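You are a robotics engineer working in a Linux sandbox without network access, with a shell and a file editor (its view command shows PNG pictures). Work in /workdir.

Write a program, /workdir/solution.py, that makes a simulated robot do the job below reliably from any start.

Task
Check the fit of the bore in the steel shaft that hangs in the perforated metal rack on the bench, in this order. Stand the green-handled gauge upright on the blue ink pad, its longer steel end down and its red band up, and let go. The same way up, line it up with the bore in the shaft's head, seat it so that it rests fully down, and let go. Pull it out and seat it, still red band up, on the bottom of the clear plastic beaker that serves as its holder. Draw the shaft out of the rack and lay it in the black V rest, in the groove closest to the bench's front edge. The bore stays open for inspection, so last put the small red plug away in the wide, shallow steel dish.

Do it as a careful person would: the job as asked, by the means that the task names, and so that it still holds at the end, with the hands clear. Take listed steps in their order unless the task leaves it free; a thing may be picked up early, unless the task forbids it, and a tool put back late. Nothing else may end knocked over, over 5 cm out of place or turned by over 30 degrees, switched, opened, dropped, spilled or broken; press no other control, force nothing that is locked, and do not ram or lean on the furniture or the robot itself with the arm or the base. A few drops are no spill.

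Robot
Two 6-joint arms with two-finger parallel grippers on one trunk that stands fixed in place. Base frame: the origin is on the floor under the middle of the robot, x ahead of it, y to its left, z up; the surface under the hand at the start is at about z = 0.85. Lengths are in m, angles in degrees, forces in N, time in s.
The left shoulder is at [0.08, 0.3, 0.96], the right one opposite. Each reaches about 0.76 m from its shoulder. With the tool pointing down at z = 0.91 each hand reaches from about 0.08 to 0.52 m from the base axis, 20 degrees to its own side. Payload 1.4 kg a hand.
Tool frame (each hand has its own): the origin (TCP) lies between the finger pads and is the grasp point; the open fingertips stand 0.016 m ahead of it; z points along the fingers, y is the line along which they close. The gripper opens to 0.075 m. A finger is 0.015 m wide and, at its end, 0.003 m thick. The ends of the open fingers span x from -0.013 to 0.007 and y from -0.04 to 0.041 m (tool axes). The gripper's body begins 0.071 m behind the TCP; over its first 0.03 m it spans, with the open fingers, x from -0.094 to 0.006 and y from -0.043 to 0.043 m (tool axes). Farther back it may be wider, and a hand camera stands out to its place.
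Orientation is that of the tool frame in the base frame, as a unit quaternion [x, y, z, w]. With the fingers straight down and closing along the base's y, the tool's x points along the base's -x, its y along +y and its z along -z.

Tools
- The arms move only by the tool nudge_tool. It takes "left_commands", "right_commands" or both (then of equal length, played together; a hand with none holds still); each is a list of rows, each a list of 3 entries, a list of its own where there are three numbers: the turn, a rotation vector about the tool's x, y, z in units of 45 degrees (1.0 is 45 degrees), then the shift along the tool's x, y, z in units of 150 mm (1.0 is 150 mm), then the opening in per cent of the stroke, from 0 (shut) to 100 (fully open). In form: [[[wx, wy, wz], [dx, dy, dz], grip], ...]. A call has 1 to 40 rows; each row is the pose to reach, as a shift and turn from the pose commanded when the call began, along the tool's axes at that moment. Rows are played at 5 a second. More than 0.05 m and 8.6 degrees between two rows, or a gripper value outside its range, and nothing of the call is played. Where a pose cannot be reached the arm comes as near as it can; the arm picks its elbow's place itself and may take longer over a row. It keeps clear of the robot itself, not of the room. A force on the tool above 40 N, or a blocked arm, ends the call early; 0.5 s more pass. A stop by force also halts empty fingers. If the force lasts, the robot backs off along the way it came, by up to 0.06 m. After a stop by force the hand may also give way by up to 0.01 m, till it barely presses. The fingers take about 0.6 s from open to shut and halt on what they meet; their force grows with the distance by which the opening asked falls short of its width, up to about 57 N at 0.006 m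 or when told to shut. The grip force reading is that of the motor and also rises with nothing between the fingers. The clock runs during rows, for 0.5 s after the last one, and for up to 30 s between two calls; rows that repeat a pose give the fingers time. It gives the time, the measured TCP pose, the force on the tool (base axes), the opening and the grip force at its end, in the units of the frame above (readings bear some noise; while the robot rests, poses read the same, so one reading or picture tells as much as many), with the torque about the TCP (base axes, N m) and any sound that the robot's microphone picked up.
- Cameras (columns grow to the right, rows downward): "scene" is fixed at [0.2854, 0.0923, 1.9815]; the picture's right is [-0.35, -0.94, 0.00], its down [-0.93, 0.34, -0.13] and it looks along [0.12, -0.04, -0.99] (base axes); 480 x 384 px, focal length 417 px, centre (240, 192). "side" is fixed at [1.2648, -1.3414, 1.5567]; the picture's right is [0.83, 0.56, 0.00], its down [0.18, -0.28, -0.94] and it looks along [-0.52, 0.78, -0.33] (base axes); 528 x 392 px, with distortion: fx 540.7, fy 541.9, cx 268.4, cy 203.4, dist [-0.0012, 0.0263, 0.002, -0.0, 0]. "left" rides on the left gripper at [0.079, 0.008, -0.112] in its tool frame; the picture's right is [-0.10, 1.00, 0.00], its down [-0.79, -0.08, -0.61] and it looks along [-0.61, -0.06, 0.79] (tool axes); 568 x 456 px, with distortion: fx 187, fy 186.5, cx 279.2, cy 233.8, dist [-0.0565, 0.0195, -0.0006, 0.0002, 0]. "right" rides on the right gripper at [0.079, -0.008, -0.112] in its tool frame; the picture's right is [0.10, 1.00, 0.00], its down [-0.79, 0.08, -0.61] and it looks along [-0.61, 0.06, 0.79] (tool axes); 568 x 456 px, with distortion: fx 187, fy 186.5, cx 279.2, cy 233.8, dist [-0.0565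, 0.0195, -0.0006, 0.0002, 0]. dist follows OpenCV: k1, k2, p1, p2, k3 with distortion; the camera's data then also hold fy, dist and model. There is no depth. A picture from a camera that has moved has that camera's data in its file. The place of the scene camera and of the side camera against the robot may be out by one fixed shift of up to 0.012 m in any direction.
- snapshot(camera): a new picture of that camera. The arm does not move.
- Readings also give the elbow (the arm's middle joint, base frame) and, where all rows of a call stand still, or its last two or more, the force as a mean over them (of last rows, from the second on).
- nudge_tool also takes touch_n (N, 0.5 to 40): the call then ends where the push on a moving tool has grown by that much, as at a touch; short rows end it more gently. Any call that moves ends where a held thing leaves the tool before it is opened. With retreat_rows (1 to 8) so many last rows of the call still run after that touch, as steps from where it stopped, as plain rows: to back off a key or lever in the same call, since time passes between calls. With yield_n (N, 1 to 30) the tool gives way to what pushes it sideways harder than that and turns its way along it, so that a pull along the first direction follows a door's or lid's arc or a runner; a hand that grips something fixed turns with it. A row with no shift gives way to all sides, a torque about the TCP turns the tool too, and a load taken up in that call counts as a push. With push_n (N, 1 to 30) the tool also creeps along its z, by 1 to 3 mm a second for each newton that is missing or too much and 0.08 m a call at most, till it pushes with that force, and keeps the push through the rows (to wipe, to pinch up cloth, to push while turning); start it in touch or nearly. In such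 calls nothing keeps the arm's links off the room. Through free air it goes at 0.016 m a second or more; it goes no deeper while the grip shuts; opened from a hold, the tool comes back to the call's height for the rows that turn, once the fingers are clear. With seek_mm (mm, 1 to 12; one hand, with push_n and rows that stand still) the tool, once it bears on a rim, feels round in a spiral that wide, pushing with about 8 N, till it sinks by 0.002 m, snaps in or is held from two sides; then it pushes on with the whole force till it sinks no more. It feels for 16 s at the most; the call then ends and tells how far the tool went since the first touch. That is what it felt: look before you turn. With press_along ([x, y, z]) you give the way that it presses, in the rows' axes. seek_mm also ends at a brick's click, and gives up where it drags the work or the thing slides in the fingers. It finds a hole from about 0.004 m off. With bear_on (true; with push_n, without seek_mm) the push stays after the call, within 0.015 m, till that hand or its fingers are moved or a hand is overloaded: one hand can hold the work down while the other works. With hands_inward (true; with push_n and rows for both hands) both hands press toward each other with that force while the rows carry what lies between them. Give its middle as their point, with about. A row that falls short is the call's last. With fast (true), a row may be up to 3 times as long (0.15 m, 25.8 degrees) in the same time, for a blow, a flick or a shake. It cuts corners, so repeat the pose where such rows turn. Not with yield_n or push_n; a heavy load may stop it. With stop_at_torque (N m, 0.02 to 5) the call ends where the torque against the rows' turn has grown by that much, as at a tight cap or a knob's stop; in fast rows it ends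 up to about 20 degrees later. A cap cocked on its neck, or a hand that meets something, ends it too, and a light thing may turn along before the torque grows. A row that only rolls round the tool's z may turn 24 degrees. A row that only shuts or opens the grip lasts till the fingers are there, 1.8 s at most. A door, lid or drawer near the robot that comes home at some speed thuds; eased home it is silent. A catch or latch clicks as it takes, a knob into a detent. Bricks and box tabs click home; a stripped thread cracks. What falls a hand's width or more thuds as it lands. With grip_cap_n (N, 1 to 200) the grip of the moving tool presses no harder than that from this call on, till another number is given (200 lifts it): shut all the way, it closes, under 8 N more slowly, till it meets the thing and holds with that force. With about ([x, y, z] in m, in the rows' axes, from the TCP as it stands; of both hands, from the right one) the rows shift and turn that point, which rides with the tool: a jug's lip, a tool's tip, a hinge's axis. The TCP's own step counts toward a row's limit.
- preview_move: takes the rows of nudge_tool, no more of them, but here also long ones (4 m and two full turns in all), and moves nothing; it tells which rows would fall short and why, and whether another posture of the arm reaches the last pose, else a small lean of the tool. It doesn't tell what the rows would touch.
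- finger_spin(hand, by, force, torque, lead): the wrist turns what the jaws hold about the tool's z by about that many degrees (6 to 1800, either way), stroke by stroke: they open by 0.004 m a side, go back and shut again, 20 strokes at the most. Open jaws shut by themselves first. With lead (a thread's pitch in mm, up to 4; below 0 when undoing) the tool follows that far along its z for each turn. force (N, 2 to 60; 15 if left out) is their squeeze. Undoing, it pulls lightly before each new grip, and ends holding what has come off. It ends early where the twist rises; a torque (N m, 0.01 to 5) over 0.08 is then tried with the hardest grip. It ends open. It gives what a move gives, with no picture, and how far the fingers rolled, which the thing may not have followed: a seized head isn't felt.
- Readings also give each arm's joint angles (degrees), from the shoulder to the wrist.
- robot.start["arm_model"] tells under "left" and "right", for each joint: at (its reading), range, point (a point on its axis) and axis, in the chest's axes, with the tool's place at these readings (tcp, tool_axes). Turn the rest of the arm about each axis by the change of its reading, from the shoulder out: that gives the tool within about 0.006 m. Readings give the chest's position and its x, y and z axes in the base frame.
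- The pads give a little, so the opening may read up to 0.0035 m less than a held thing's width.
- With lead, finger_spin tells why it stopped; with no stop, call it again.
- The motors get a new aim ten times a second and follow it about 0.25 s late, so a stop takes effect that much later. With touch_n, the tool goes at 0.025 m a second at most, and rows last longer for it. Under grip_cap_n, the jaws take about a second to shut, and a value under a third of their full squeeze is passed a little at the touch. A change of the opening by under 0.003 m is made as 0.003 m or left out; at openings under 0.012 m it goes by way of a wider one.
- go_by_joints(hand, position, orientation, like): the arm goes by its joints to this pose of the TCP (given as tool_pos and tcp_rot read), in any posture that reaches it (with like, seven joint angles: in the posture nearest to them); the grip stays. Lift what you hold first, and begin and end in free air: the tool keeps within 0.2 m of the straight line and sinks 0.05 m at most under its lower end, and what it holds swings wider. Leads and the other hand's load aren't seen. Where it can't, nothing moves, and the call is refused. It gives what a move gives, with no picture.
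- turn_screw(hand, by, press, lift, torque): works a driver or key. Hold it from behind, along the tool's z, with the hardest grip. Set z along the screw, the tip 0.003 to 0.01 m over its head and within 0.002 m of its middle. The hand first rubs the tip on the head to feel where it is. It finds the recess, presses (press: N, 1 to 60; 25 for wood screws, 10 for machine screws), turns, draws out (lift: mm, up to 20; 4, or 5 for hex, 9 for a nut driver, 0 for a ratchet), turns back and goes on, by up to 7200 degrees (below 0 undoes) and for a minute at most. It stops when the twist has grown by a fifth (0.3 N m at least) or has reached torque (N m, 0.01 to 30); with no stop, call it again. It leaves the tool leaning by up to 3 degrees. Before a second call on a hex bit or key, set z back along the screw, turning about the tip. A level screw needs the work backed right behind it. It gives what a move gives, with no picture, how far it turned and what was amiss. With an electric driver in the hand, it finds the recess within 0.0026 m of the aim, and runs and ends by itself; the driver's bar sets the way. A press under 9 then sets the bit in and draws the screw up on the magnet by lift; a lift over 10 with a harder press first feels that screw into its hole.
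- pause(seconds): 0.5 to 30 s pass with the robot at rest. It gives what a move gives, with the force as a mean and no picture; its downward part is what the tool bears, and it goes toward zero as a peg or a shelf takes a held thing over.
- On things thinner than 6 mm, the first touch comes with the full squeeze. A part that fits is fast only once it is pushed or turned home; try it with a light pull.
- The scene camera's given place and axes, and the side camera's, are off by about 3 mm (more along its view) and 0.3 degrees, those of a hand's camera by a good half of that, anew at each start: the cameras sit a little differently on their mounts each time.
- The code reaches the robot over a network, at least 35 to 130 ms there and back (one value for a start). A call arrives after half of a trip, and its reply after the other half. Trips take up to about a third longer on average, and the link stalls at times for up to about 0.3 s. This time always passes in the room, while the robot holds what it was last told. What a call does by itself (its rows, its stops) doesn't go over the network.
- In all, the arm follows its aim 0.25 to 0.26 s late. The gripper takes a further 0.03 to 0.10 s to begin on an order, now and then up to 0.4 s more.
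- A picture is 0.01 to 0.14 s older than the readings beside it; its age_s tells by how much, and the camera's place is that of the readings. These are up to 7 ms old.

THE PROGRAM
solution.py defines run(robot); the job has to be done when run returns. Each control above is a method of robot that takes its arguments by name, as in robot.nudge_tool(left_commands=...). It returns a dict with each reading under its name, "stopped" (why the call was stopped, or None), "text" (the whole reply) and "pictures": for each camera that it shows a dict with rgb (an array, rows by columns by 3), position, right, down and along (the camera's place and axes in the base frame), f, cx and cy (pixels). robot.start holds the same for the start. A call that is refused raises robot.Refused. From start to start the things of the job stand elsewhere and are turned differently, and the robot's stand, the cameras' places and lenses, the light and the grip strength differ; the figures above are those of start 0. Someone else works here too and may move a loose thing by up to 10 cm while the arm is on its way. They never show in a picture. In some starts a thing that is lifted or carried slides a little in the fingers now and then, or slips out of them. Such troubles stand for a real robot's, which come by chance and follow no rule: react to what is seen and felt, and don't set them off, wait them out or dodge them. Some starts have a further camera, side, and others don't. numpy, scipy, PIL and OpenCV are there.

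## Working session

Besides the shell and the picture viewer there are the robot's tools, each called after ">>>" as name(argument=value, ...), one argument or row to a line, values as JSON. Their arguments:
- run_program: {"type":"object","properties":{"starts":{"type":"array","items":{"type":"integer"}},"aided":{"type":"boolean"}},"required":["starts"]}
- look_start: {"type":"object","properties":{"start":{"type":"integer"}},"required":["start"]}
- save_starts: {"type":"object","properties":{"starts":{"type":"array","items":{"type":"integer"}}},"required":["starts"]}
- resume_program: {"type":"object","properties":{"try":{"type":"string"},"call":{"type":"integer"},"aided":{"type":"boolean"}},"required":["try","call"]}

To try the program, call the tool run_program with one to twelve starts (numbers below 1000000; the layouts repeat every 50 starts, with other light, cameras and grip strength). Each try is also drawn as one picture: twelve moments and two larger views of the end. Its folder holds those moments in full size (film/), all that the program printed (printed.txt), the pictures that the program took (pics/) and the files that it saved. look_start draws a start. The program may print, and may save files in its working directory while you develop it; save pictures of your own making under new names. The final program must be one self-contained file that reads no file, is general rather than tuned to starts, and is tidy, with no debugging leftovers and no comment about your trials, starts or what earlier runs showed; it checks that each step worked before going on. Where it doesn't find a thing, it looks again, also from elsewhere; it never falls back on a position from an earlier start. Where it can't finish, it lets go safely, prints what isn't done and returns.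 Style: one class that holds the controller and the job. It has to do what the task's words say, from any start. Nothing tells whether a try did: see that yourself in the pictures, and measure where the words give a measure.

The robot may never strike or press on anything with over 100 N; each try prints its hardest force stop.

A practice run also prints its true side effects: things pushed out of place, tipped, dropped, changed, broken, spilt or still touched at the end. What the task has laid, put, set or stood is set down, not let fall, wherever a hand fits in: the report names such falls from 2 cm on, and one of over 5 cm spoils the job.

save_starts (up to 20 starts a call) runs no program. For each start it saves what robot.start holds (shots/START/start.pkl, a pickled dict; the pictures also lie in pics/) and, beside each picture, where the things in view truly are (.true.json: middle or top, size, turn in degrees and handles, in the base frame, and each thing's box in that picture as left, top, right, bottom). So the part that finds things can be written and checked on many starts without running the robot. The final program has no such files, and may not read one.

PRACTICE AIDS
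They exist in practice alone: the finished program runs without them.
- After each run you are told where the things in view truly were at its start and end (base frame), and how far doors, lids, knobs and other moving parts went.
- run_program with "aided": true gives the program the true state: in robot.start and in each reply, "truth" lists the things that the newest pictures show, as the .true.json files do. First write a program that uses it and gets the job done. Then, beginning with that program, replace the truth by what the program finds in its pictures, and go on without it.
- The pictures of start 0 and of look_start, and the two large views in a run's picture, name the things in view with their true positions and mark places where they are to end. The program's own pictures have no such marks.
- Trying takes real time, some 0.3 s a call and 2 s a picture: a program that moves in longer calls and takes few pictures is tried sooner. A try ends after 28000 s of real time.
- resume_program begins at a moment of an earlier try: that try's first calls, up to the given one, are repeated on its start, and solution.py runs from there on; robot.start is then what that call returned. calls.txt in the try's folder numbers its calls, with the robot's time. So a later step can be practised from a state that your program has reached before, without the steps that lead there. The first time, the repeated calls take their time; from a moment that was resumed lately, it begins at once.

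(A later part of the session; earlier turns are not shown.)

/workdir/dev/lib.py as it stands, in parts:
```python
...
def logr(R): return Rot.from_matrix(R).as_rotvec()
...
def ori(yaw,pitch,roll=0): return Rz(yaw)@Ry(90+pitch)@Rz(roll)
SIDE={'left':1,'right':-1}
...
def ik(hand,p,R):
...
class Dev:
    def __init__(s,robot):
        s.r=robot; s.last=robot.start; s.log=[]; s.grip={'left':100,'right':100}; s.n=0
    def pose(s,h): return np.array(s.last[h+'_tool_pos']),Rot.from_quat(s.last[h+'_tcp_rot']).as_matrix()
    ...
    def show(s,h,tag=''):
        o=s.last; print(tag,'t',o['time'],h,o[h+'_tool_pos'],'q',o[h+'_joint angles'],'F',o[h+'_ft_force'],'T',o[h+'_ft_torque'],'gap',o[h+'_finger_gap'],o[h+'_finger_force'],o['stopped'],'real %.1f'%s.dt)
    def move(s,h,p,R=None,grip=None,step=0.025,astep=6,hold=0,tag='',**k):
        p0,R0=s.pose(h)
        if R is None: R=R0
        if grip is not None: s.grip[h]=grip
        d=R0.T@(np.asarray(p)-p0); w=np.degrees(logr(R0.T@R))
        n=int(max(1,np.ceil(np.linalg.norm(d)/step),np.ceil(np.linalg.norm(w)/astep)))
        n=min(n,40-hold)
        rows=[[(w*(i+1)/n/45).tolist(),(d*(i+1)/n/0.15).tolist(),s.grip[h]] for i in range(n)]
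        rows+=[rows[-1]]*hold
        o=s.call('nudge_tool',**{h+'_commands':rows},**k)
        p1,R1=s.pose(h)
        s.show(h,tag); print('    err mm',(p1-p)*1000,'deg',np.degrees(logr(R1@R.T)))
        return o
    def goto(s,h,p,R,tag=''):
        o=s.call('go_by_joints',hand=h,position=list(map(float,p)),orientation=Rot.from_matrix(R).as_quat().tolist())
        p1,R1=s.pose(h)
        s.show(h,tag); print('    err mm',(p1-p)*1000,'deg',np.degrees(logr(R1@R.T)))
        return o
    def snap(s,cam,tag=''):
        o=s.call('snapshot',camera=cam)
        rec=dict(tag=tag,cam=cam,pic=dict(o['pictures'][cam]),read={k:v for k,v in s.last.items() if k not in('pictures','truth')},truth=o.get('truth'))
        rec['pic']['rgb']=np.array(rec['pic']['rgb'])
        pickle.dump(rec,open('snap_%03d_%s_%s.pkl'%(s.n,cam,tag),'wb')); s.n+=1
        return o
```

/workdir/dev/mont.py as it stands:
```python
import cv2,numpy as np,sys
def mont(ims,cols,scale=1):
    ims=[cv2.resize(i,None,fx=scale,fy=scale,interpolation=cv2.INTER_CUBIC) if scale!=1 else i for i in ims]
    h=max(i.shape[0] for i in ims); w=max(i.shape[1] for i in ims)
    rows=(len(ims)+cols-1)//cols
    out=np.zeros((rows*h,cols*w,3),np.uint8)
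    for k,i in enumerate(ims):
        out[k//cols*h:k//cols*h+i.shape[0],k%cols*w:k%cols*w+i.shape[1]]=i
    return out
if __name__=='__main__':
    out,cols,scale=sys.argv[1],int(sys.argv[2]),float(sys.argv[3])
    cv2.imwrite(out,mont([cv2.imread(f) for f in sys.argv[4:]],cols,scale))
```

```bash
cd /workdir; python3 - <<'E'
import re
s=open('dev/lib.py').read()
s=s.replace("s.grip={'left':100,'right':100}; s.n=0","s.grip={'left':100,'right':100}; s.n=0; s.cmd={h:s.pose(h) for h in SIDE}")
s=s.replace("        p0,R0=s.pose(h)\n        if R is None","        p0,R0=s.cmd[h]\n        if R is None")
s=s.replace("""        p1,R1=s.pose(h)
        s.show(h,tag); print('    err mm',(p1-p)*1000,'deg',np.degrees(logr(R1@R.T)))
""","""        p1,R1=s.pose(h); s.cmd[h]=(np.array(p,float),R)
        s.show(h,tag); q,m=ik(h,p,R); print('    err mm',((p1-p)*1000).round(1),'deg',np.degrees(logr(R1@R.T)).round(2),'dq',(np.array(s.last[h+'_joint angles'])[[0,1,3,4,5,6]]-q).round(2),[v for k,v in o.items() if 'reach' in k])
""")
open('dev/lib.py','w').write(s)
E
cat > solution.py <<'E'
import sys; sys.path.insert(0,'/workdir/dev')
from lib import *
def run(robot):
    D=Dev(robot)
    for h in ['right','left']:
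        p,R=D.pose(h)
        o=D.move(h,p+[0,0,0.1])
        o=D.move(h,p+[0,0,0.15],ori(0,60))
        D.goto(h,p+[0,0,0.15],ori(0,60))
        D.move(h,p+[0,0,0.15],ori(0,60))
    D.snap('scene','up')
    h='right'
    D.move(h,[0.42,-0.28,0.96],ori(0,80)); D.snap(h,'pad')
    D.move(h,[0.58,-0.25,0.95],ori(0,60)); D.snap(h,'vrest')
    D.move(h,[0.53,-0.22,1.02],ori(15,50)); D.snap(h,'vrest2')
    D.move(h,[0.40,-0.06,1.02],ori(30,65)); D.snap(h,'beaker')
    D.move(h,[0.48,0.03,0.98],ori(20,75)); D.snap(h,'gauge')
    D.move(h,[0.47,0.03,0.92],ori(0,90)); D.snap(h,'gauge2')
    D.move(h,[0.47,0.03,1.05],ori(33,50));
    D.move(h,[0.57,0.03,1.08],ori(33,45)); D.snap(h,'shaft')
    D.move(h,[0.62,0.06,1.10],ori(33,15)); D.snap(h,'shaft2')
    D.move(h,[0.59,0.04,1.05],ori(33,15)); D.snap(h,'shaft3')
    D.move(h,[0.52,0.0,1.0],ori(33,15)); D.snap(h,'shaft4')
    D.snap('side','s'); D.snap('scene','s')
    D.move(h,[0.45,-0.2,1.08],ori(10,40))
    h='left'
    D.move(h,[0.46,0.16,1.0],ori(-30,70)); D.snap(h,'plug')
    D.move(h,[0.44,0.13,0.93],ori(-30,60)); D.snap(h,'plug2')
    D.move(h,[0.46,0.16,1.0],ori(-30,70))
E
```

```text
(no output)
```

>>> run_program(
  starts=[0],
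  aided=true,
)

```text
start 0: the program ran to its end; ended at 35 s after 38 calls; force stops 0; side effects: none; picture: runs/005_start0/film.png
truly, at the start (base frame, m): green plug gauge middle [0.447, 0.03, 0.863], turned -90.0 degrees; ink pad top [0.459, -0.286, 0.864], turned -101.0 degrees; shaft bore at A4 top [0.65, 0.082, 0.999], turned -90.0 degrees; beaker top [0.373, -0.048, 0.854], turned -59.0 degrees; steel shaft middle [0.65, 0.082, 0.948], turned -16.0 degrees; black V rest front groove top [0.61, -0.25, 0.868], turned -90.0 degrees; red bore plug middle [0.457, 0.109, 0.867], turned 150.0 degrees; steel parts dish middle [0.42, 0.237, 0.871], turned 101.0 degrees; ink pad middle [0.495, -0.293, 0.858], turned -101.0 degrees; right bench drawer middle [0.483, -0.379, 0.74], slid to 0.0 (shut 0.0, open 0.34); plastic beaker middle [0.373, -0.048, 0.893], turned -59.0 degrees; left bench drawer middle [0.483, 0.52, 0.74], slid to 0.0 (shut 0.0, open 0.34); leak tester start button middle [0.61, 0.578, 0.886], slid to -0.0 (shut 0.0, open 0.004); leak tester power switch middle [0.607, 0.627, 0.879], turned to 0.0 degrees (shut 0.0, open 90.0); route card middle [0.66, -0.6, 0.85], turned -86.0 degrees
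truly, at the end (base frame, m): green plug gauge middle [0.447, 0.03, 0.863], turned -90.0 degrees; ink pad top [0.459, -0.286, 0.864], turned -101.0 degrees; shaft bore at A4 top [0.65, 0.082, 0.999], turned -90.0 degrees; beaker top [0.373, -0.048, 0.854], turned -59.0 degrees; steel shaft middle [0.65, 0.082, 0.948], turned -16.0 degrees; black V rest front groove top [0.61, -0.25, 0.868], turned -90.0 degrees; red bore plug middle [0.457, 0.109, 0.867], turned 150.0 degrees; steel parts dish middle [0.42, 0.237, 0.871], turned 101.0 degrees; plastic beaker middle [0.373, -0.048, 0.893], turned -59.0 degrees; ink pad middle [0.495, -0.293, 0.858], turned -101.0 degrees; right bench drawer middle [0.483, -0.379, 0.74], slid to 0.0 (shut 0.0, open 0.34); left bench drawer middle [0.483, 0.52, 0.74], slid to 0.0 (shut 0.0, open 0.34)
truly, parts that move: right bench drawer slides from 0 (shut) to 340 (open) mm: 0 at the start, 0 to 0 on the way, 0 at the end; left bench drawer slides from 0 (shut) to 340 (open) mm: 0 at the start, 0 to 0 on the way, 0 at the end; leak tester start button slides from 0 (shut) to 4 (open) mm: -0 at the start, -0 to -0 on the way, -0 at the end; leak tester power switch turns from 0 (shut) to 90 (open) degrees: 0 at the start, 0 to 0 on the way, 0 at the end
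r mm [14.2 -5.5 74.6] deg [  9.18 -26.5   19.06] dq [  1.29 -15.19   8.54 -20.95   3.9  -19.21] ['row 2 (row 2: joint 4 at its end (1 is at the shoulder); short by 0.01 m and 5.0 degrees)']
 t 21.5 right [0.413, -0.0175, 1.1064] q [37.6, 3.6, 0.0, 86.8, 35.4, 83.5, -14.4] F [3.2, 3.9, 5.2] T [-0.09, 0.08, -0.02] gap 0.075 0.0 None real 1.2
    err mm [-57.  -47.5  56.4] deg [  3.6  -15.7   19.14] dq [ -2.17 -30.61  36.74 -20.53 -10.85 -19.6 ] []
 t 23.1 right [0.4964, 0.012, 1.1648] q [33.2, 25.1, 0.0, 49.3, 46.2, 78.3, -16.0] F [-8.3, -4.3, -7.3] T [0.01, -0.08, -0.05] gap 0.075 0.0 None real 1.0
    err mm [-73.6 -18.   84.8] deg [  4.04 -16.35  19.27] dq [  0.31 -29.31  35.54 -20.62 -11.62 -15.92] []
 t 24.7 right [0.5286, 0.0544, 1.1944] q [32.6, 18.2, 0.0, 78.5, -5.7, 71.5, -8.4] F [3.2, 2.8, 2.4] T [-0.1, 0.04, -0.07] gap 0.075 0.1 None real 0.8
    err mm [-91.4  -5.6  94.4] deg [  3.46 -15.91  19.07] dq [ -0.06 -24.1   28.33 -18.24 -18.17  -8.31] []
 t 25.9 right [0.5221, 0.033, 1.131] q [30.5, 14.7, 0.0, 96.8, -19.8, 69.3, -8.5] F [5.5, 4.4, 1.9] T [-0.07, 0.11, -0.06] gap 0.075 0.1 None real 0.6
    err mm [-67.9  -7.   81. ] deg [  3.18 -15.22  19.16] dq [ -2.08 -16.95  17.85 -14.2  -20.3   -8.39] []
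 t 27.3 right [0.485, -0.0252, 1.0644] q [25.3, 6.2, 0.0, 122.8, -37.2, 64.1, -8.5] F [3.8, 3.3, 0.7] T [-0.06, 0.07, -0.04] gap 0.075 0.0 None real 0.7
    err mm [-35.  -25.2  64.4] deg [  3.33 -15.09  19.32] dq [ -7.85 -11.44  11.6  -13.37 -26.05  -8.54] []
 t 30.0 right [0.4673, -0.2432, 1.119] q [-1.3, -10.0, 0.0, 104.5, 22.6, 63.0, -14.7] F [-2.7, 1.4, -3.3] T [-0.01, -0.1, -0.04] gap 0.075 0.1 None real 1.3
    err mm [ 17.3 -43.2  39. ] deg [  4.03 -15.65  19.26] dq [-17.11  -5.47   6.52 -14.09 -31.45 -18.44] []
 t 31.9 left [0.459, 0.1618, 1.002] q [18.8, 25.0, 0.0, 68.8, 66.1, 86.7, -10.0] F [-9.0, 2.8, -4.4] T [0.01, -0.06, 0.07] gap 0.075 0.1 None real 1.0
    err mm [-1.   1.8  2. ] deg [ 0.11 -0.51  0.63] dq [-0.09 -0.87  0.83 -0.41  0.48  0.46] []
 t 33.4 left [0.4389, 0.1329, 0.9258] q [23.1, 15.5, 0.0, 101.4, 34.1, 86.7, -5.9] F [6.3, -1.3, 0.9] T [-0.02, 0.08, -0.04] gap 0.075 0.1 None real 0.7
    err mm [-1.1  2.9 -4.2] deg [0.4  0.64 0.07] dq [-0.29  0.47  0.14  0.23  0.   -0.17] []
 t 34.8 left [0.4575, 0.1575, 1.0013] q [19.3, 24.9, 0.0, 69.2, 65.6, 86.3, -10.0] F [-7.4, 1.4, -3.8] T [-0.01, -0.04, 0.07] gap 0.075 0.2 None real 0.7
    err mm [-2.5 -2.5  1.3] deg [-0.18 -0.59  0.09] dq [ 0.41 -0.97  1.23 -0.91  0.08  0.46] []
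```

```bash
cd /workdir; cat runs/005_start0/printed.txt | head -34
```

```text
 t 1.4 right [0.3991, -0.2977, 0.9789] q [0.4, 25.2, 0.0, 74.0, 81.0, 90.0, -0.1] F [-1.6, 0.4, -2.5] T [0.01, -0.06, 0.0] gap 0.075 0.0 None real 0.9
    err mm [-0.5  0.4 -5.7] deg [-0.    0.69 -0.  ] dq [ 0.06  0.52  0.71 -0.46 -0.    0.02] []
 t 2.9 right [0.3997, -0.2979, 1.0344] q [0.2, -1.9, 0.0, 96.2, 56.3, 89.7, 0.2] F [4.2, -0.5, 3.8] T [0.04, 0.11, -0.01] gap 0.075 0.0 None real 0.9
    err mm [ 0.1  0.2 -0.2] deg [0.3  0.57 0.2 ] dq [-0.17  0.56 -0.68  0.72 -0.48 -0.12] []
 t 3.7 right [0.3997, -0.2978, 1.0333] q [0.2, -1.9, 0.0, 96.5, 56.1, 89.7, 0.2] F [3.4, 0.2, 1.5] T [0.07, 0.08, 0.03] gap 0.075 0.1 None real 0.4
    err mm [ 0.1  0.3 -1.3] deg [0.3  0.57 0.2 ] dq [-0.17  0.56 -0.38  0.52 -0.48 -0.12] []
 t 4.4 right [0.3997, -0.2978, 1.0333] q [0.2, -1.9, 0.0, 96.5, 56.1, 89.7, 0.2] F [3.0, -0.3, 1.7] T [0.04, 0.06, 0.02] gap 0.075 0.0 None real 0.4
    err mm [ 0.1  0.3 -1.3] deg [0.3  0.57 0.2 ] dq [-0.17  0.56 -0.38  0.52 -0.48 -0.12] []
 t 6.0 left [0.3974, 0.3037, 0.9824] q [-0.5, 24.7, 0.0, 73.9, 81.4, 90.3, -0.3] F [-0.6, 0.1, -2.8] T [0.01, -0.06, 0.02] gap 0.075 0.1 None real 0.9
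    err mm [-1.8  0.3 -3.5] deg [-0.    0.46  0.12] dq [-0.13 -0.04  0.97 -0.47 -0.04 -0.04] []
 t 7.5 left [0.3981, 0.3034, 1.0361] q [-0.6, -2.2, 0.0, 96.2, 56.6, 89.8, -0.6] F [6.7, 1.0, 4.8] T [0.01, 0.1, -0.02] gap 0.075 0.0 None real 1.1
    err mm [-1.1  0.   0.2] deg [ 0.03  0.45 -0.11] dq [ 0.06  0.3  -0.41  0.71  0.13 -0.03] []
 t 8.3 left [0.3989, 0.3035, 1.0354] q [-0.6, -2.3, 0.0, 96.4, 56.1, 89.8, -0.6] F [1.1, -0.3, 0.7] T [0.03, 0.04, 0.0] gap 0.075 0.2 None real 0.4
    err mm [-0.3  0.1 -0.5] deg [ 0.14  0.34 -0.08] dq [ 0.06  0.2  -0.21  0.21  0.13 -0.03] []
 t 9.0 left [0.3988, 0.3035, 1.0354] q [-0.6, -2.3, 0.0, 96.5, 56.1, 89.8, -0.6] F [1.8, 0.0, 0.8] T [0.02, 0.04, -0.01] gap 0.075 0.0 None real 0.4
    err mm [-0.4  0.1 -0.5] deg [ 0.14  0.34 -0.08] dq [ 0.06  0.2  -0.11  0.21  0.13 -0.03] []
 t 10.4 right [0.4185, -0.2818, 0.9605] q [2.8, 19.0, 0.0, 85.9, 64.6, 90.6, 2.9] F [-8.4, -1.1, -3.5] T [-0.05, -0.14, 0.05] gap 0.075 0.0 None real 0.7
    err mm [-1.5 -1.8  0.5] deg [-0.1  -0.55 -0.12] dq [-0.26 -0.92  1.17 -0.76  0.07 -0.11] []
 t 12.4 right [0.5778, -0.2519, 0.9517] q [5.8, 39.3, 0.0, 60.5, 50.5, 92.8, 5.1] F [0.0, -0.9, -0.1] T [0.1, 0.14, -0.01] gap 0.075 0.1 None real 1.1
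    err mm [-2.2 -1.9  1.7] deg [0.22 0.09 0.06] dq [-0.21 -0.53  0.54  0.16 -0.2  -0.11] []
 t 13.8 right [0.53, -0.2219, 1.014] q [8.6, 19.6, 0.0, 79.7, 41.8, 86.4, -4.7] F [4.6, 0.6, 1.4] T [0.0, 0.04, -0.08] gap 0.075 0.0 None real 0.7
    err mm [ 0.  -1.9 -6. ] deg [-0.42  0.96 -0.43] dq [-0.09  0.74 -0.05  0.23  0.45  0.14] []
 t 16.2 right [0.4014, -0.0642, 1.0231] q [34.9, 18.3, 0.0, 74.4, 61.7, 91.9, 4.4] F [-4.5, -3.8, -3.8] T [0.07, -0.07, 0.08] gap 0.075 0.0 None real 1.2
    err mm [ 1.4 -4.2  3.1] deg [ 0.44 -0.48  0.21] dq [-0.73 -0.93  0.65 -0.42 -0.48 -0.7 ] []
 t 18.1 right [0.4663, 0.0072, 1.0058] q [37.3, 51.6, 0.0, 24.0, 80.1, 94.0, 13.1] F [-6.5, -6.2, -4.3] T [0.34, -0.42, 0.05] gap 0.075 0.0 None real 1.0
    err mm [-13.7 -22.8  25.8] deg [ 5.25 -8.2   3.61] dq [ -0.88 -10.37  10.24  -9.89  -0.63  -4.49] ['row 4 (row 4: joint 4 at its end (1 is at the shoulder); short by 0.005 m and 1.0 degrees)']
 t 19.1 right [0.4842, 0.0245, 0.9946] q [37.3, 54.5, 0.0, 22.3, 75.6, 93.9, 16.8] F [-7.0, -6.3, -6.0] T [0.87, -1.11, 0.04] gap 0.075 0.0 None real 0.6
    err mm [14.2 -5.5 74.6] deg [  9.18 -26.5   19.06] dq [  1.29 -15.19   8.54 -20.95   3.9  -19.21] ['row 2 (row 2: joint 4 at its end (1 is at the shoulder); short by 0.01 m and 5.0 degrees)']
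 t 21.5 right [0.413, -0.0175, 1.1064] q [37.6, 3.6, 0.0, 86.8, 35.4, 83.5, -14.4] F [3.2, 3.9, 5.2] T [-0.09, 0.08, -0.02] gap 0.075 0.0 None real 1.2
    err mm [-57.  -47.5  56.4] deg [  3.6  -15.7   19.14] dq [ -2.17 -30.61  36.74 -20.53 -10.85 -19.6 ] []
 t 23.1 right [0.4964, 0.012, 1.1648] q [33.2, 25.1, 0.0, 49.3, 46.2, 78.3, -16.0] F [-8.3, -4.3, -7.3] T [0.01, -0.08, -0.05] gap 0.075 0.0 None real 1.0
    err mm [-73.6 -18.   84.8] deg [  4.04 -16.35  19.27] dq [  0.31 -29.31  35.54 -20.62 -11.62 -15.92] []
 t 24.7 right [0.5286, 0.0544, 1.1944] q [32.6, 18.2, 0.0, 78.5, -5.7, 71.5, -8.4] F [3.2, 2.8, 2.4] T [-0.1, 0.04, -0.07] gap 0.075 0.1 None real 0.8
    err mm [-91.4  -5.6  94.4] deg [  3.46 -15.91  19.07] dq [ -0.06 -24.1   28.33 -18.24 -18.17  -8.31] []
```

```bash
cd /workdir; ls runs/005_start0/pics/*.png; cd runs/005_start0/pics; python3 /workdir/dev/mont.py /workdir/v/a.png 2 1.7 $(ls 0[1-2]*_right.png | head -6)
```

```text
runs/005_start0/pics/000_left.png
runs/005_start0/pics/000_right.png
runs/005_start0/pics/000_scene.png
runs/005_start0/pics/000_side.png
runs/005_start0/pics/010_scene.png
runs/005_start0/pics/012_right.png
runs/005_start0/pics/014_right.png
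runs/005_start0/pics/016_right.png
runs/005_start0/pics/019_right.png
runs/005_start0/pics/021_right.png
runs/005_start0/pics/023_right.png
runs/005_start0/pics/027_right.png
runs/005_start0/pics/029_right.png
runs/005_start0/pics/031_right.png
runs/005_start0/pics/034_right.png
runs/005_start0/pics/035_side.png
runs/005_start0/pics/036_scene.png
runs/005_start0/pics/039_left.png
runs/005_start0/pics/042_left.png
```

View /workdir/v/a.png

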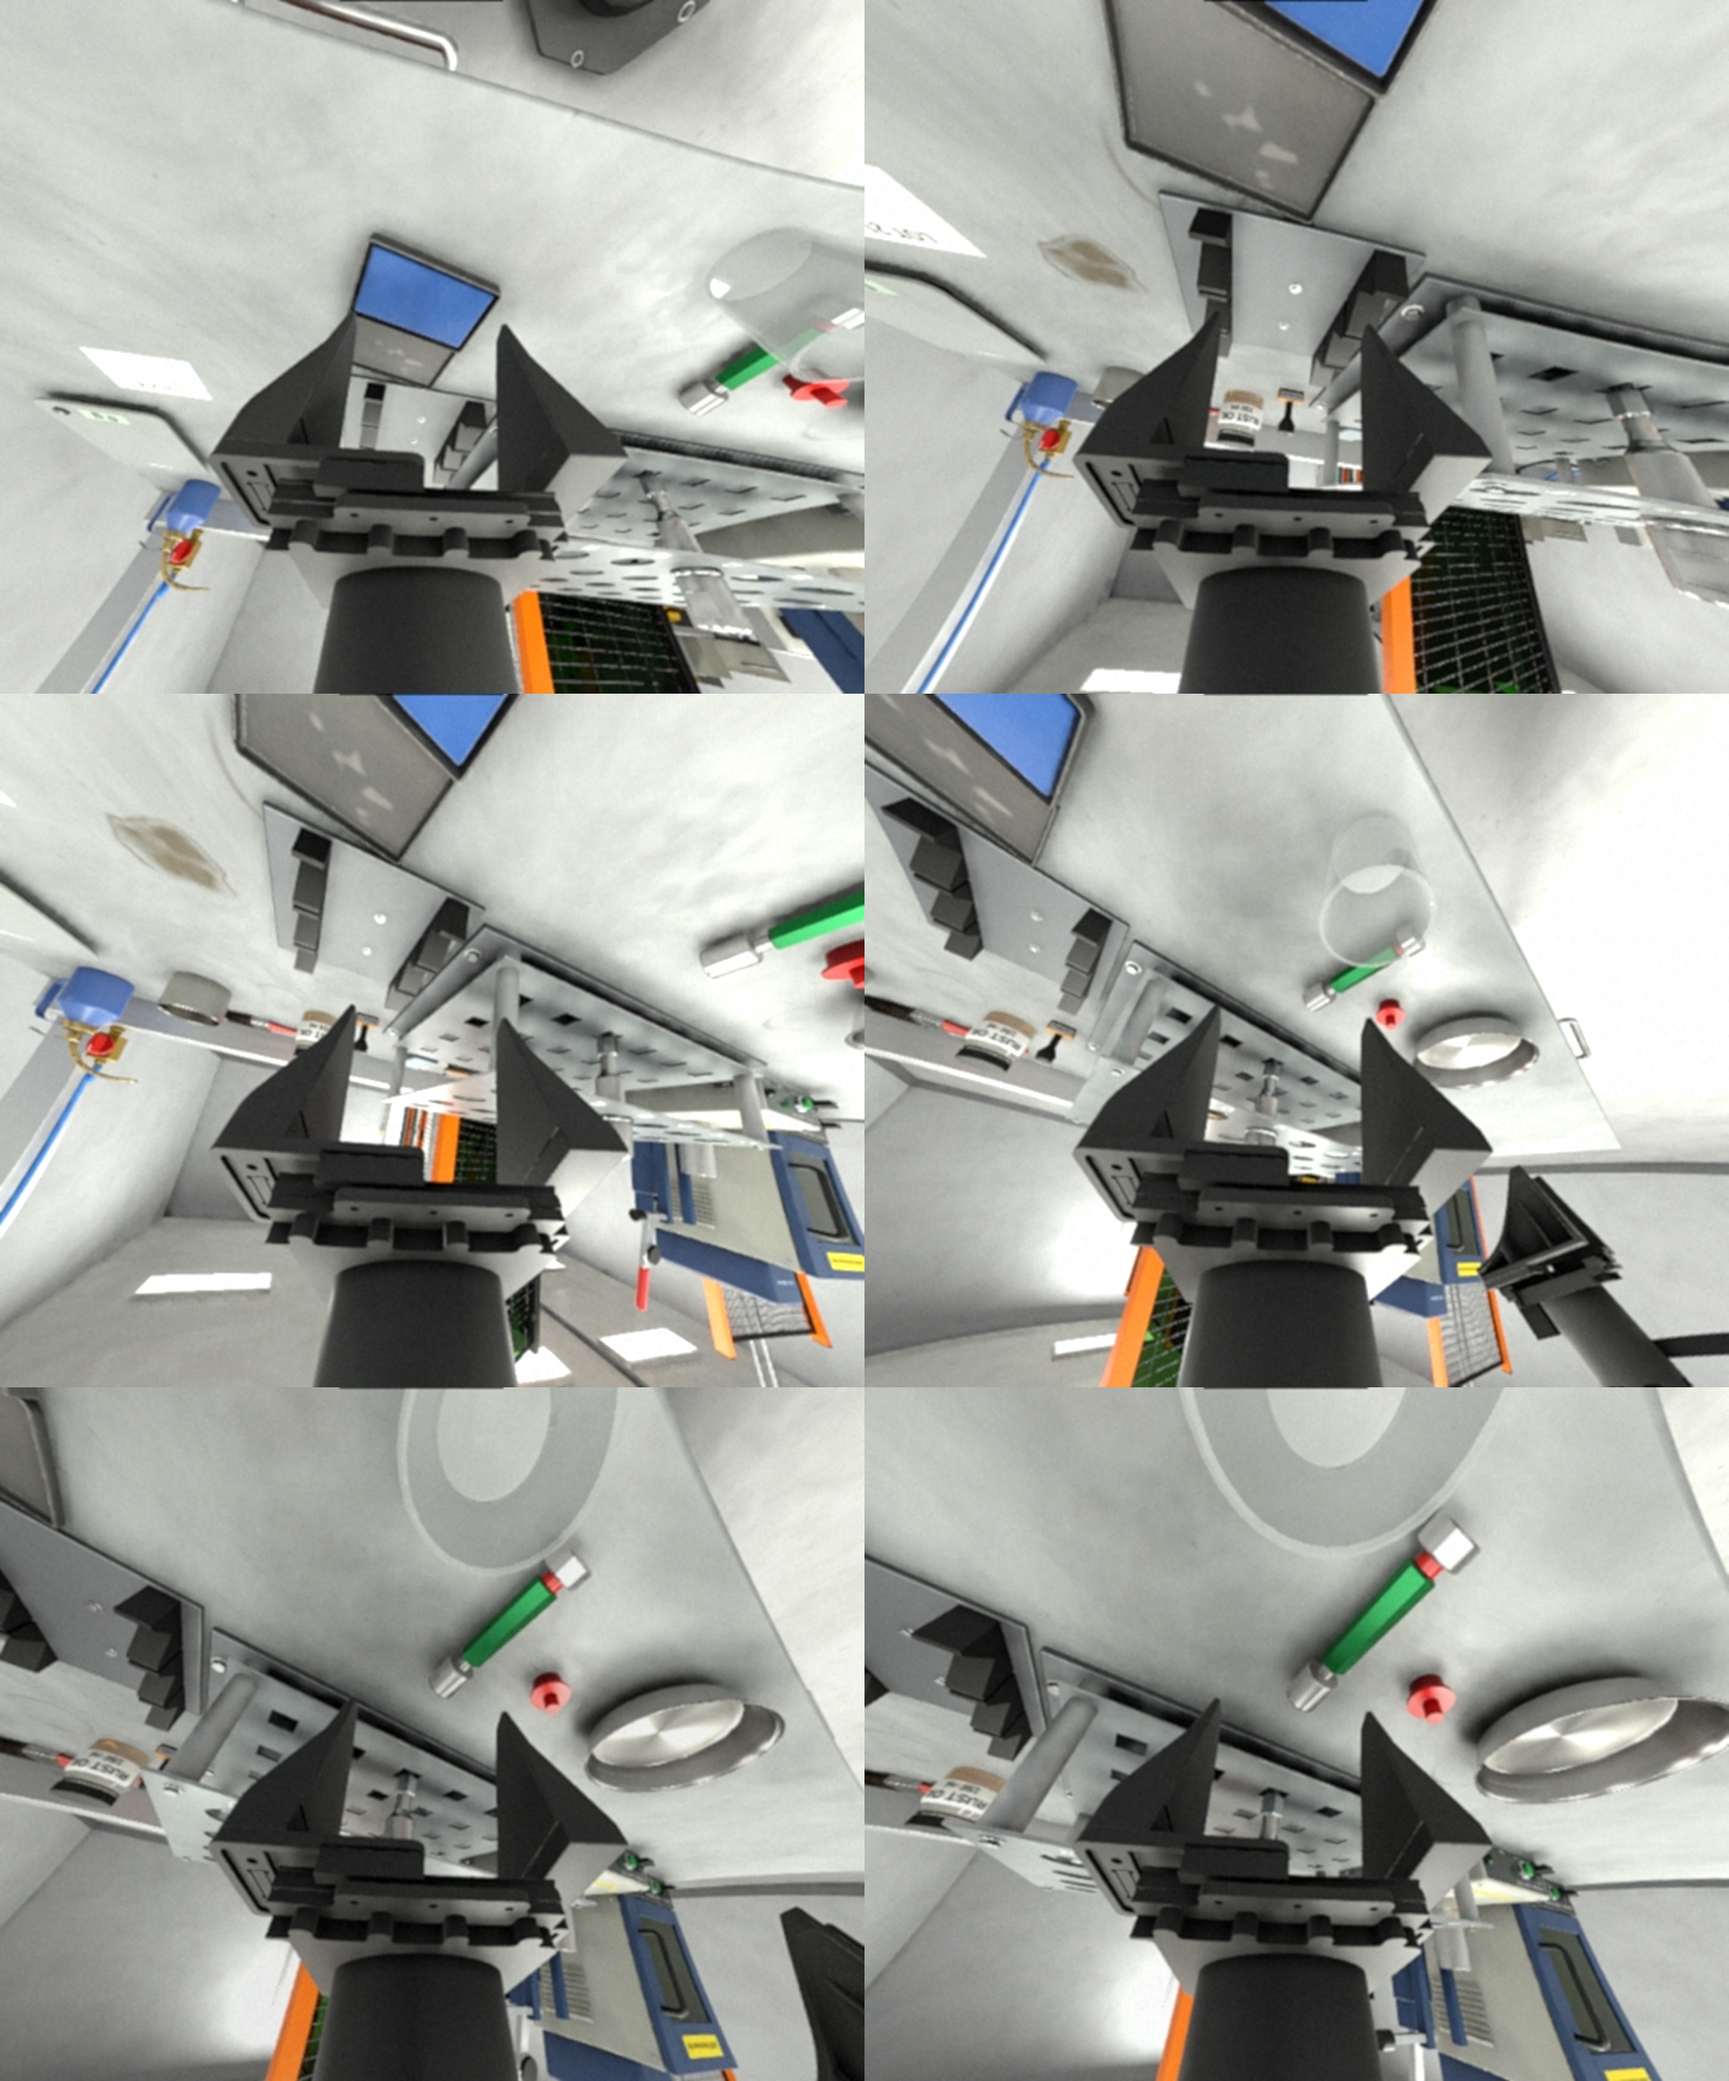

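```bash
cd /workdir; cat >> dev/lib.py <<'E'
LO=np.array([-148,-88,2,-88,2,-118.]);HI=np.array([173,118,175,88,178,118.])
def ok(h,p,R,m=3):
    q,s=ik(h,p,R); return s>0.002 and (q>LO+m).all() and (q<HI-m).all()
E
python3 - <<'E'
import sys; sys.path.insert(0,'/workdir/dev')
from lib import *
for h,p,o in [('right',[0.47,0.03,0.90],(33,70)),('right',[0.447,0.03,0.865],(0,45)),('right',[0.447,0.03,0.865],(0,60)),('right',[0.447,0.03,0.865],(0,75)),('right',[0.447,0.03,0.865],(0,90)),('right',[0.547,-0.02,0.865],(0,45)),('right',[0.547,-0.02,0.865],(0,60)),('right',[0.497,0.03,0.865],(0,45)),('right',[0.497,0.03,0.865],(0,60)),('right',[0.447,0.08,0.865],(0,60)),
  ('right',[0.65,0.082,1.12],(33,0)),('right',[0.65,0.082,1.12],(33,10)),('right',[0.65,0.082,1.12],(33,20)),('left',[0.65,0.082,1.12],(-20,20)),('left',[0.65,0.082,1.12],(-20,30)),('left',[0.65,0.082,1.12],(-20,40))]:
    print(h,p,o,*ik(h,p,ori(*o)))
# greatest downward pitch by radius and height
for z in [0.87,0.96,1.02,1.10,1.13,1.17]:
    row=[]
    for r in [0.3,0.35,0.4,0.45,0.5,0.55,0.59,0.63,0.66,0.68,0.70,0.725,0.746]:
        g=[pp for pp in range(-40,130,2) if ok('right',[0.08+r,-0.3,z],ori(0,pp))]
        row.append('%.2f:%d..%d'%(r,g[0],g[-1]) if g else '%.2f:-'%r)
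    print(z,*row)
E
```

```text
right [0.47, 0.03, 0.9] (33, 70) [39.0068 54.5089 42.9633 62.629  92.0511  5.6469] 0.016663860345824955
right [0.447, 0.03, 0.865] (0, 45) [ 47.6768  35.5116  91.5579  18.9776 121.5206  37.8282] 0.11440382823080364
right [0.447, 0.03, 0.865] (0, 60) [ 43.9807  43.081   72.9172  41.4416 110.3166  39.8871] 0.06723744916225904
right [0.447, 0.03, 0.865] (0, 75) [40.4942 56.9279 45.5908 65.964  99.6756 39.5162] 0.019777211888120927
right [0.447, 0.03, 0.865] (0, 90) [37.4399 74.4687 13.7608 91.7705 90.     37.4399] -0.026401735826157346
right [0.547, -0.02, 0.865] (0, 45) [ 34.957   43.7332  78.4755  18.4539 113.9002  26.3046] 0.08011289529190851
right [0.547, -0.02, 0.865] (0, 60) [ 32.3562  55.9432  50.1607  47.8972 105.521   28.7522] 0.0258125624167041
right [0.497, 0.03, 0.865] (0, 45) [ 43.2728  42.6494  79.7578  21.5345 118.993   33.6521] 0.0832299509484205
right [0.497, 0.03, 0.865] (0, 60) [ 40.0951  53.0675  55.2226  47.8809 108.7857  36.0971] 0.03340692119229555
right [0.447, 0.08, 0.865] (0, 60) [ 48.0165  53.7224  53.7111  51.4501 111.8186  43.9016] 0.031039868790710856
right [0.65, 0.082, 1.12] (33, 0) [32.897  46.4358 52.3077 -8.7435 89.897   0.    ] 0.028917712291248177
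right [0.65, 0.082, 1.12] (33, 10) [32.8989 59.3036 18.5291 22.1673 89.9004 -0.0176] 0.00044663965023028496
right [0.65, 0.082, 1.12] (33, 20) [32.9016 59.0123 13.7608 37.2269 89.9075 -0.0337] -0.03446751256923808
left [0.65, 0.082, 1.12] (-20, 20) [20.3596 36.2415 51.2632 22.4957 90.3379  0.123 ] 0.027385684559855628
left [0.65, 0.082, 1.12] (-20, 30) [20.346  53.0354 13.7608 53.2043 90.2996  0.173 ] -0.013020265565703681
left [0.65, 0.082, 1.12] (-20, 40) [20.331  52.4664 13.7608 63.7733 90.2536  0.2128] -0.055251709271363914
0.87 0.30:22..114 0.35:12..106 0.40:8..96 0.45:6..88 0.50:2..76 0.55:-4..66 0.59:-8..56 0.63:-14..46 0.66:-20..40 0.68:-40..34 0.70:-34..28 0.72:-26..18 0.75:-14..6
0.96 0.30:8..98 0.35:-2..92 0.40:-4..86 0.45:-6..78 0.50:-8..68 0.55:-12..58 0.59:-16..48 0.63:-22..40 0.66:-26..32 0.68:-32..28 0.70:-40..22 0.72:-34..14 0.75:-24..4
1.02 0.30:-4..86 0.35:-12..82 0.40:-12..76 0.45:-14..70 0.50:-16..60 0.55:-18..50 0.59:-22..42 0.63:-28..34 0.66:-32..28 0.68:-38..22 0.70:-40..16 0.72:-38..8 0.75:-28..-2
1.1 0.30:-26..70 0.35:-24..66 0.40:-24..64 0.45:-24..58 0.50:-26..48 0.55:-28..40 0.59:-32..32 0.63:-36..24 0.66:-40..18 0.68:-40..12 0.70:-40..6 0.72:-40..-2 0.75:-
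1.13 0.30:-32..64 0.35:-28..62 0.40:-28..58 0.45:-28..52 0.50:-30..44 0.55:-32..34 0.59:-36..28 0.63:-40..20 0.66:-40..12 0.68:-40..8 0.70:-40..2 0.72:-38..-8 0.75:-
1.17 0.30:-38..56 0.35:-34..54 0.40:-34..50 0.45:-34..44 0.50:-34..36 0.55:-38..28 0.59:-40..22 0.63:-40..14 0.66:-40..6 0.68:-40..2 0.70:-40..-6 0.72:-34..-20 0.75:-
```

```bash
cd /workdir; sed -i 's/        if grip is not None: s.grip\[h\]=grip/        if grip is not None: s.grip[h]=grip\n        assert ok(h,p,R,1),ik(h,p,R)/' dev/lib.py
cat > solution.py <<'E'
import sys; sys.path.insert(0,'/workdir/dev')
from lib import *
def run(robot):
    D=Dev(robot)
    for h in ['right','left']:
        p,R=D.pose(h)
        o=D.move(h,p+[0,0,0.1])
        o=D.move(h,p+[0,0,0.15],ori(0,50))
    h='left'
    D.move(h,[0.48,0.03,1.0],ori(-33,60)); D.snap(h,'gauge')
    D.move(h,[0.50,0.00,0.93],ori(-35,55)); D.snap(h,'gauge2')
    D.move(h,[0.50,0.03,0.90],ori(0,60)); D.snap(h,'gauge3')
    D.move(h,[0.51,0.109,0.93],ori(-20,45)); D.snap(h,'plug')
    D.move(h,[0.50,0.109,0.915],ori(-20,25)); D.snap(h,'plug2')
    D.move(h,[0.5,0.13,1.08],ori(-20,30));
    D.move(h,[0.65,0.082,1.10],ori(-20,25)); D.snap(h,'shaft')
    D.move(h,[0.67,0.075,1.08],ori(-20,22)); D.snap(h,'shaft2')
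    D.move(h,[0.66,0.08,1.17],ori(-20,10)); D.snap(h,'shaft3')
    D.move(h,[0.66,0.08,1.07],ori(-20,0)); D.snap(h,'shaft4')
    D.move(h,[0.55,0.11,1.07],ori(-20,0))
    D.move(h,[0.56,0.11,0.985],ori(-20,5)); D.snap(h,'shaft5')
    D.move(h,[0.57,0.11,0.93],ori(-20,25)); D.snap(h,'shaft6')
    D.snap('side','s'); D.snap('scene','s')
    D.move(h,[0.5,0.13,1.05],ori(-20,30));
    D.move(h,[0.4,0.3,1.05],ori(0,30));
    h='right'
    D.move(h,[0.66,-0.27,0.98],ori(0,30)); D.snap(h,'v')
    D.move(h,[0.62,-0.30,0.94],ori(0,45)); D.snap(h,'v2')
    D.move(h,[0.59,-0.33,0.94],ori(60,55)); D.snap(h,'v3')
    D.move(h,[0.56,-0.33,0.93],ori(75,40)); D.snap(h,'v4')
    D.move(h,[0.4,-0.3,1.05],ori(0,30));
E
cat > dev/sheet.py <<'E'
import sys,pickle,glob,cv2,numpy as np
sys.path.insert(0,'/workdir/dev')
from mont import mont
def load(f): return pickle.load(open(f,'rb'))
if __name__=='__main__':
    out,cols,scale=sys.argv[1],int(sys.argv[2]),float(sys.argv[3])
    ims=[]
    for f in sys.argv[4:]:
        r=load(f); im=r['pic']['rgb'][...,::-1]
        if r['cam'] in('left','right'): im=im[:330,60:500][::-1,::-1]
        im=cv2.resize(np.ascontiguousarray(im),None,fx=scale,fy=scale,interpolation=cv2.INTER_CUBIC)
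        cv2.putText(im,f.split('snap_')[-1][:-4],(5,20),0,0.6,(0,255,255),2); ims.append(im)
    cv2.imwrite(out,mont(ims,cols))
E
```

```text
(no output)
```

>>> run_program(
  starts=[0],
  aided=true,
)

```text
start 0: the program crashed; ended at 37 s after 36 calls; force stops 0; side effects: none; picture: runs/006_start0/film.png
truly, at the start (base frame, m): green plug gauge middle [0.447, 0.03, 0.863], turned -90.0 degrees; ink pad top [0.459, -0.286, 0.864], turned -101.0 degrees; shaft bore at A4 top [0.65, 0.082, 0.999], turned -90.0 degrees; beaker top [0.373, -0.048, 0.854], turned -59.0 degrees; steel shaft middle [0.65, 0.082, 0.948], turned -16.0 degrees; black V rest front groove top [0.61, -0.25, 0.868], turned -90.0 degrees; red bore plug middle [0.457, 0.109, 0.867], turned 150.0 degrees; steel parts dish middle [0.42, 0.237, 0.871], turned 101.0 degrees; ink pad middle [0.495, -0.293, 0.858], turned -101.0 degrees; right bench drawer middle [0.483, -0.379, 0.74], slid to 0.0 (shut 0.0, open 0.34); plastic beaker middle [0.373, -0.048, 0.893], turned -59.0 degrees; left bench drawer middle [0.483, 0.52, 0.74], slid to 0.0 (shut 0.0, open 0.34); leak tester start button middle [0.61, 0.578, 0.886], slid to -0.0 (shut 0.0, open 0.004); leak tester power switch middle [0.607, 0.627, 0.879], turned to 0.0 degrees (shut 0.0, open 90.0); route card middle [0.66, -0.6, 0.85], turned -86.0 degrees
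truly, at the end (base frame, m): green plug gauge middle [0.447, 0.017, 0.864], turned -90.0 degrees; ink pad top [0.459, -0.286, 0.864], turned -101.0 degrees; shaft bore at A4 top [0.65, 0.082, 0.999], turned -90.0 degrees; beaker top [0.373, -0.048, 0.854], turned -59.0 degrees; steel shaft middle [0.65, 0.082, 0.948], turned -16.0 degrees; black V rest front groove top [0.61, -0.25, 0.868], turned -90.0 degrees; red bore plug middle [0.457, 0.109, 0.867], turned 150.0 degrees; steel parts dish middle [0.419, 0.238, 0.871], turned 103.0 degrees; ink pad middle [0.495, -0.293, 0.858], turned -101.0 degrees; right bench drawer middle [0.483, -0.379, 0.74], slid to 0.0 (shut 0.0, open 0.34); inspection stamp middle [0.905, -0.205, 0.887], turned -90.0 degrees; route card middle [0.66, -0.6, 0.85], turned -86.0 degrees; black jar lid middle [0.97, -0.28, 0.934], turned -90.0 degrees; plastic beaker middle [0.373, -0.048, 0.893], turned -59.0 degrees; rust oil jar middle [0.97, -0.28, 0.894], turned -90.0 degrees; leak tester start button middle [0.61, 0.578, 0.886], slid to -0.0 (shut 0.0, open 0.004)
truly, parts that move: right bench drawer slides from 0 (shut) to 340 (open) mm: 0 at the start, 0 to 0 on the way, 0 at the end; left bench drawer slides from 0 (shut) to 340 (open) mm: 0 at the start, 0 to 0 on the way, 0 at the end; leak tester start button slides from 0 (shut) to 4 (open) mm: -0 at the start, -0 to -0 on the way, -0 at the end; leak tester power switch turns from 0 (shut) to 90 (open) degrees: 0 at the start, 0 to 0 on the way, 0 at the end; clamp wedge bolt slides from 0 (shut) to 72 (open) mm: 0 at the start, 0 to 0 on the way, 0 at the end
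1.6, 3.2] T [0.01, 0.08, 0.06] gap 0.075 0.0 None real 0.7
    err mm [-0.3 -1.   3.9] deg [-0.31 -0.36  0.05] dq [ 0.12 -0.14 -0.13 -0.22  0.02  0.1 ] []
 t 25.6 left [0.5518, 0.1117, 1.0643] q [21.3, 8.6, 0.0, 120.8, -38.7, 91.1, 0.2] F [5.8, -2.2, 0.5] T [0.03, 0.06, -0.03] gap 0.075 0.0 None real 0.8
    err mm [ 1.8  1.7 -5.7] deg [ 0.06  0.81 -0.12] dq [-0.45  0.53 -0.09  0.26 -0.65  0.2 ] []
 t 27.0 left [0.5609, 0.1095, 0.9904] q [21.1, 18.4, 0.0, 124.4, -48.6, 91.1, 0.2] F [-0.9, -0.6, 2.2] T [0.03, 0.09, 0.02] gap 0.075 0.1 None real 0.8
    err mm [ 0.9 -0.5  5.4] deg [-0.45 -0.81 -0.12] dq [-0.06 -0.29 -0.13 -0.38 -0.05  0.1 ] []
 t 28.5 left [0.5723, 0.1053, 0.9417] q [20.9, 23.5, 0.0, 110.4, -21.2, 90.5, 0.4] F [-6.5, 2.1, 0.8] T [0.04, 0.06, 0.1] gap 0.075 0.1 None real 0.9
    err mm [ 2.3 -4.7 11.7] deg [-0.93 -1.96 -0.32] dq [ 0.33 -0.76  0.07 -1.61 -0.02  0.16] []
 t 30.4 left [0.5007, 0.1315, 1.0428] q [21.2, 3.5, 0.0, 104.9, 12.3, 91.1, 0.7] F [1.5, 0.0, -1.6] T [-0.03, -0.14, -0.04] gap 0.075 0.0 None real 1.0
    err mm [ 0.7  1.5 -7.2] deg [ 0.24  0.68 -0.01] dq [-0.32  0.49  0.65 -0.45 -0.21 -0.06] []
 t 32.5 left [0.4013, 0.2991, 1.052] q [0.3, -26.6, 0.0, 127.5, 18.6, 90.3, 0.1] F [4.8, -1.4, 1.9] T [-0.01, -0.1, 0.09] gap 0.075 0.0 None real 1.1
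    err mm [ 1.3 -0.9  2. ] deg [ 0.1  -0.51  0.06] dq [ 0.3  -0.04 -0.07 -0.39  0.3   0.1 ] []
 t 35.3 right [0.6563, -0.2729, 0.9799] q [3.2, 32.8, 0.0, 80.8, 6.7, 92.6, 1.7] F [-11.0, -0.6, -1.9] T [0.01, 0.06, -0.02] gap 0.075 0.1 None real 1.4
    err mm [-3.7 -2.9 -0.1] deg [0.2  0.25 0.11] dq [-0.39 -0.8   1.14 -0.1  -0.51 -0.1 ] []
 t 36.7 right [0.6188, -0.2997, 0.9443] q [0.1, 34.1, 0.0, 77.7, 22.6, 90.2, 0.2] F [-2.6, 0.2, 0.3] T [0.03, -0.05, -0.05] gap 0.075 0.1 None real 0.6
    err mm [-1.2  0.3  4.3] deg [-0.02 -0.65 -0.26] dq [ 0.1  -0.9   0.91 -0.61  0.2   0.2 ] []
Traceback (most recent call last):
  File "solution.py", line 29, in run
    D.move(h,[0.59,-0.33,0.94],ori(60,55)); D.snap(h,'v3')
    ~~~~~~^^^^^^^^^^^^^^^^^^^^^^^^^^^^^^^^
  File "/workdir/dev/lib.py", line 38, in move
    assert ok(h,p,R,1),ik(h,p,R)
           ~~^^^^^^^^^
AssertionError: (array([ -9.2398,  62.1552,  20.7077,  83.1983,  57.5655, -65.1673]), np.float64(0.0009478487743612707))
```

```bash
cd /workdir; python3 dev/sheet.py v/a.png 2 2 runs/006_start0/snap_00[0-5]*.pkl;  python3 dev/sheet.py v/b.png 2 2 runs/006_start0/snap_00[6-9]*.pkl runs/006_start0/snap_010*.pkl runs/006_start0/snap_014*.pkl; head -30 runs/006_start0/printed.txt
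```

```text
 t 1.4 right [0.3991, -0.2977, 0.9789] q [0.4, 25.2, 0.0, 74.0, 81.0, 90.0, -0.1] F [-1.6, 0.4, -2.5] T [0.01, -0.06, 0.0] gap 0.075 0.0 None real 0.9
    err mm [-0.5  0.4 -5.7] deg [-0.    0.69 -0.  ] dq [ 0.06  0.52  0.71 -0.46 -0.    0.02] []
 t 3.3 right [0.3993, -0.2981, 1.0336] q [0.2, -10.9, 0.0, 108.3, 43.2, 89.9, 0.3] F [5.3, -1.6, 4.2] T [0.05, 0.12, 0.03] gap 0.075 0.0 None real 1.1
    err mm [-0.3  0.  -1. ] deg [0.32 0.59 0.12] dq [-0.21  0.42 -0.38  0.56 -0.36 -0.01] []
 t 4.9 left [0.3987, 0.304, 0.9835] q [-0.5, 25.0, 0.0, 73.2, 81.8, 90.3, -0.3] F [-3.2, 0.6, -3.0] T [-0.01, -0.04, 0.04] gap 0.075 0.1 None real 0.9
    err mm [-0.5  0.6 -2.4] deg [-0.    0.34  0.  ] dq [-0.13  0.26  0.27 -0.07 -0.04 -0.04] []
 t 6.8 left [0.3981, 0.304, 1.0356] q [-0.7, -11.2, 0.0, 108.2, 43.5, 89.7, -0.7] F [2.8, -1.0, 3.1] T [0.02, 0.08, -0.01] gap 0.075 0.1 None real 1.0
    err mm [-1.1  0.6 -0.3] deg [ 0.25  0.48 -0.03] dq [ 0.03  0.17 -0.23  0.55  0.17 -0.14] []
 t 9.8 left [0.4815, 0.0325, 1.0043] q [32.4, 34.2, 0.0, 56.9, 58.2, 89.9, 0.0] F [-5.8, 3.7, -2.1] T [0.0, -0.06, -0.01] gap 0.075 0.1 None real 2.0
    err mm [1.5 2.5 4.3] deg [-0.49 -0.53  0.57] dq [-0.31 -0.61  0.17 -0.25  0.05  0.25] []
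 t 11.3 left [0.5008, 0.001, 0.9349] q [34.1, 36.3, 0.0, 71.3, 36.7, 89.6, -0.5] F [5.3, -4.3, 1.8] T [0.07, 0.05, 0.1] gap 0.075 0.1 None real 0.9
    err mm [0.8 1.  4.9] deg [-0.47 -0.47  0.38] dq [-0.1  -0.79  0.42 -0.33  0.06  0.16] []
 t 13.1 left [0.4981, 0.0282, 0.9043] q [34.5, 40.7, 0.0, 68.5, 44.7, 106.0, 30.6] F [-4.6, 3.2, 0.9] T [-0.01, -0.02, -0.05] gap 0.075 0.1 None real 1.0
    err mm [-1.9 -1.8  4.3] deg [-0.72 -0.38 -0.43] dq [ 0.14 -0.97  0.87 -0.51 -0.39 -0.03] []
 t 14.7 left [0.5097, 0.1084, 0.9258] q [23.7, 20.6, 0.0, 101.3, 13.9, 92.6, 2.8] F [5.3, -2.9, 0.4] T [0.03, 0.11, 0.09] gap 0.075 0.1 None real 0.9
    err mm [-0.3 -0.6 -4.2] deg [0.15 0.7  0.06] dq [ 0.06  0.65 -0.3   0.39  0.03  0.22] []
 t 16.1 left [0.4973, 0.102, 0.9199] q [25.4, 13.6, 0.0, 127.9, -26.2, 93.9, 3.6] F [-1.0, -2.9, 4.9] T [0.38, 0.86, 0.49] gap 0.075 0.1 None real 0.8
    err mm [-2.7 -7.   4.9] deg [-1.38  0.8  -0.35] dq [ 0.62 -0.71 -0.71  1.64 -0.43  1.58] []
 t 18.1 left [0.4997, 0.1277, 1.0754] q [21.9, 3.3, 0.0, 97.9, 19.2, 91.8, 1.4] F [-2.2, 0.0, -3.5] T [-0.02, -0.1, 0.0] gap 0.075 0.1 None real 1.2
    err mm [-0.3 -2.3 -4.6] deg [-0.13  0.49  0.32] dq [ 0.38  0.3   0.46 -0.37  0.49  0.64] []
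 t 20.0 left [0.6487, 0.0828, 1.1031] q [20.3, 39.4, 0.0, 46.2, 29.0, 90.0, 0.2] F [-11.2, 3.7, -5.9] T [-0.01, -0.09, 0.07] gap 0.075 0.0 None real 1.0
    err mm [-1.3  0.8  3.1] deg [-0.36 -0.38 -0.13] dq [-0.05 -0.84  1.15 -0.71 -0.32  0.05] []
 t 21.0 left [0.6666, 0.0753, 1.0849] q [20.3, 41.5, 0.0, 48.9, 21.5, 90.1, 0.3] F [-11.1, 4.0, -5.0] T [-0.05, -0.02, 0.01] gap 0.075 0.0 None real 0.5
    err mm [-3.4  0.3  4.9] deg [-0.17  0.07 -0.14] dq [-0.01 -0.85  0.25  0.5  -0.19  0.18] []
 t 22.6 left [0.6607, 0.0782, 1.1577] q [20.3, 35.2, 0.0, 51.8, 14.5, 90.1, 0.2] F [-7.0, 2.8, -5.6] T [-0.02, -0.05, -0.01] gap 0.075 0.0 None real 0.9
    err mm [  0.7  -1.8 -12.3] deg [ 0.37  1.47 -0.2 ] dq [ 0.12  0.54  0.69  0.27 -0.08  0.17] []
 t 24.0 left [0.6597, 0.079, 1.0739] q [20.3, 31.1, 0.0, 88.9, -30.5, 90.2, 0.1] F [3.5, -1.6, 3.2] T [0.01, 0.08, 0.06] gap 0.075 0.0 None real 0.7
    err mm [-0.3 -1.   3.9] deg [-0.31 -0.36  0.05] dq [ 0.12 -0.14 -0.13 -0.22  0.02  0.1 ] []
 t 25.6 left [0.5518, 0.1117, 1.0643] q [21.3, 8.6, 0.0, 120.8, -38.7, 91.1, 0.2] F [5.8, -2.2, 0.5] T [0.03, 0.06, -0.03] gap 0.075 0.0 None real 0.8
    err mm [ 1.8  1.7 -5.7] deg [ 0.06  0.81 -0.12] dq [-0.45  0.53 -0.09  0.26 -0.65  0.2 ] []
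```

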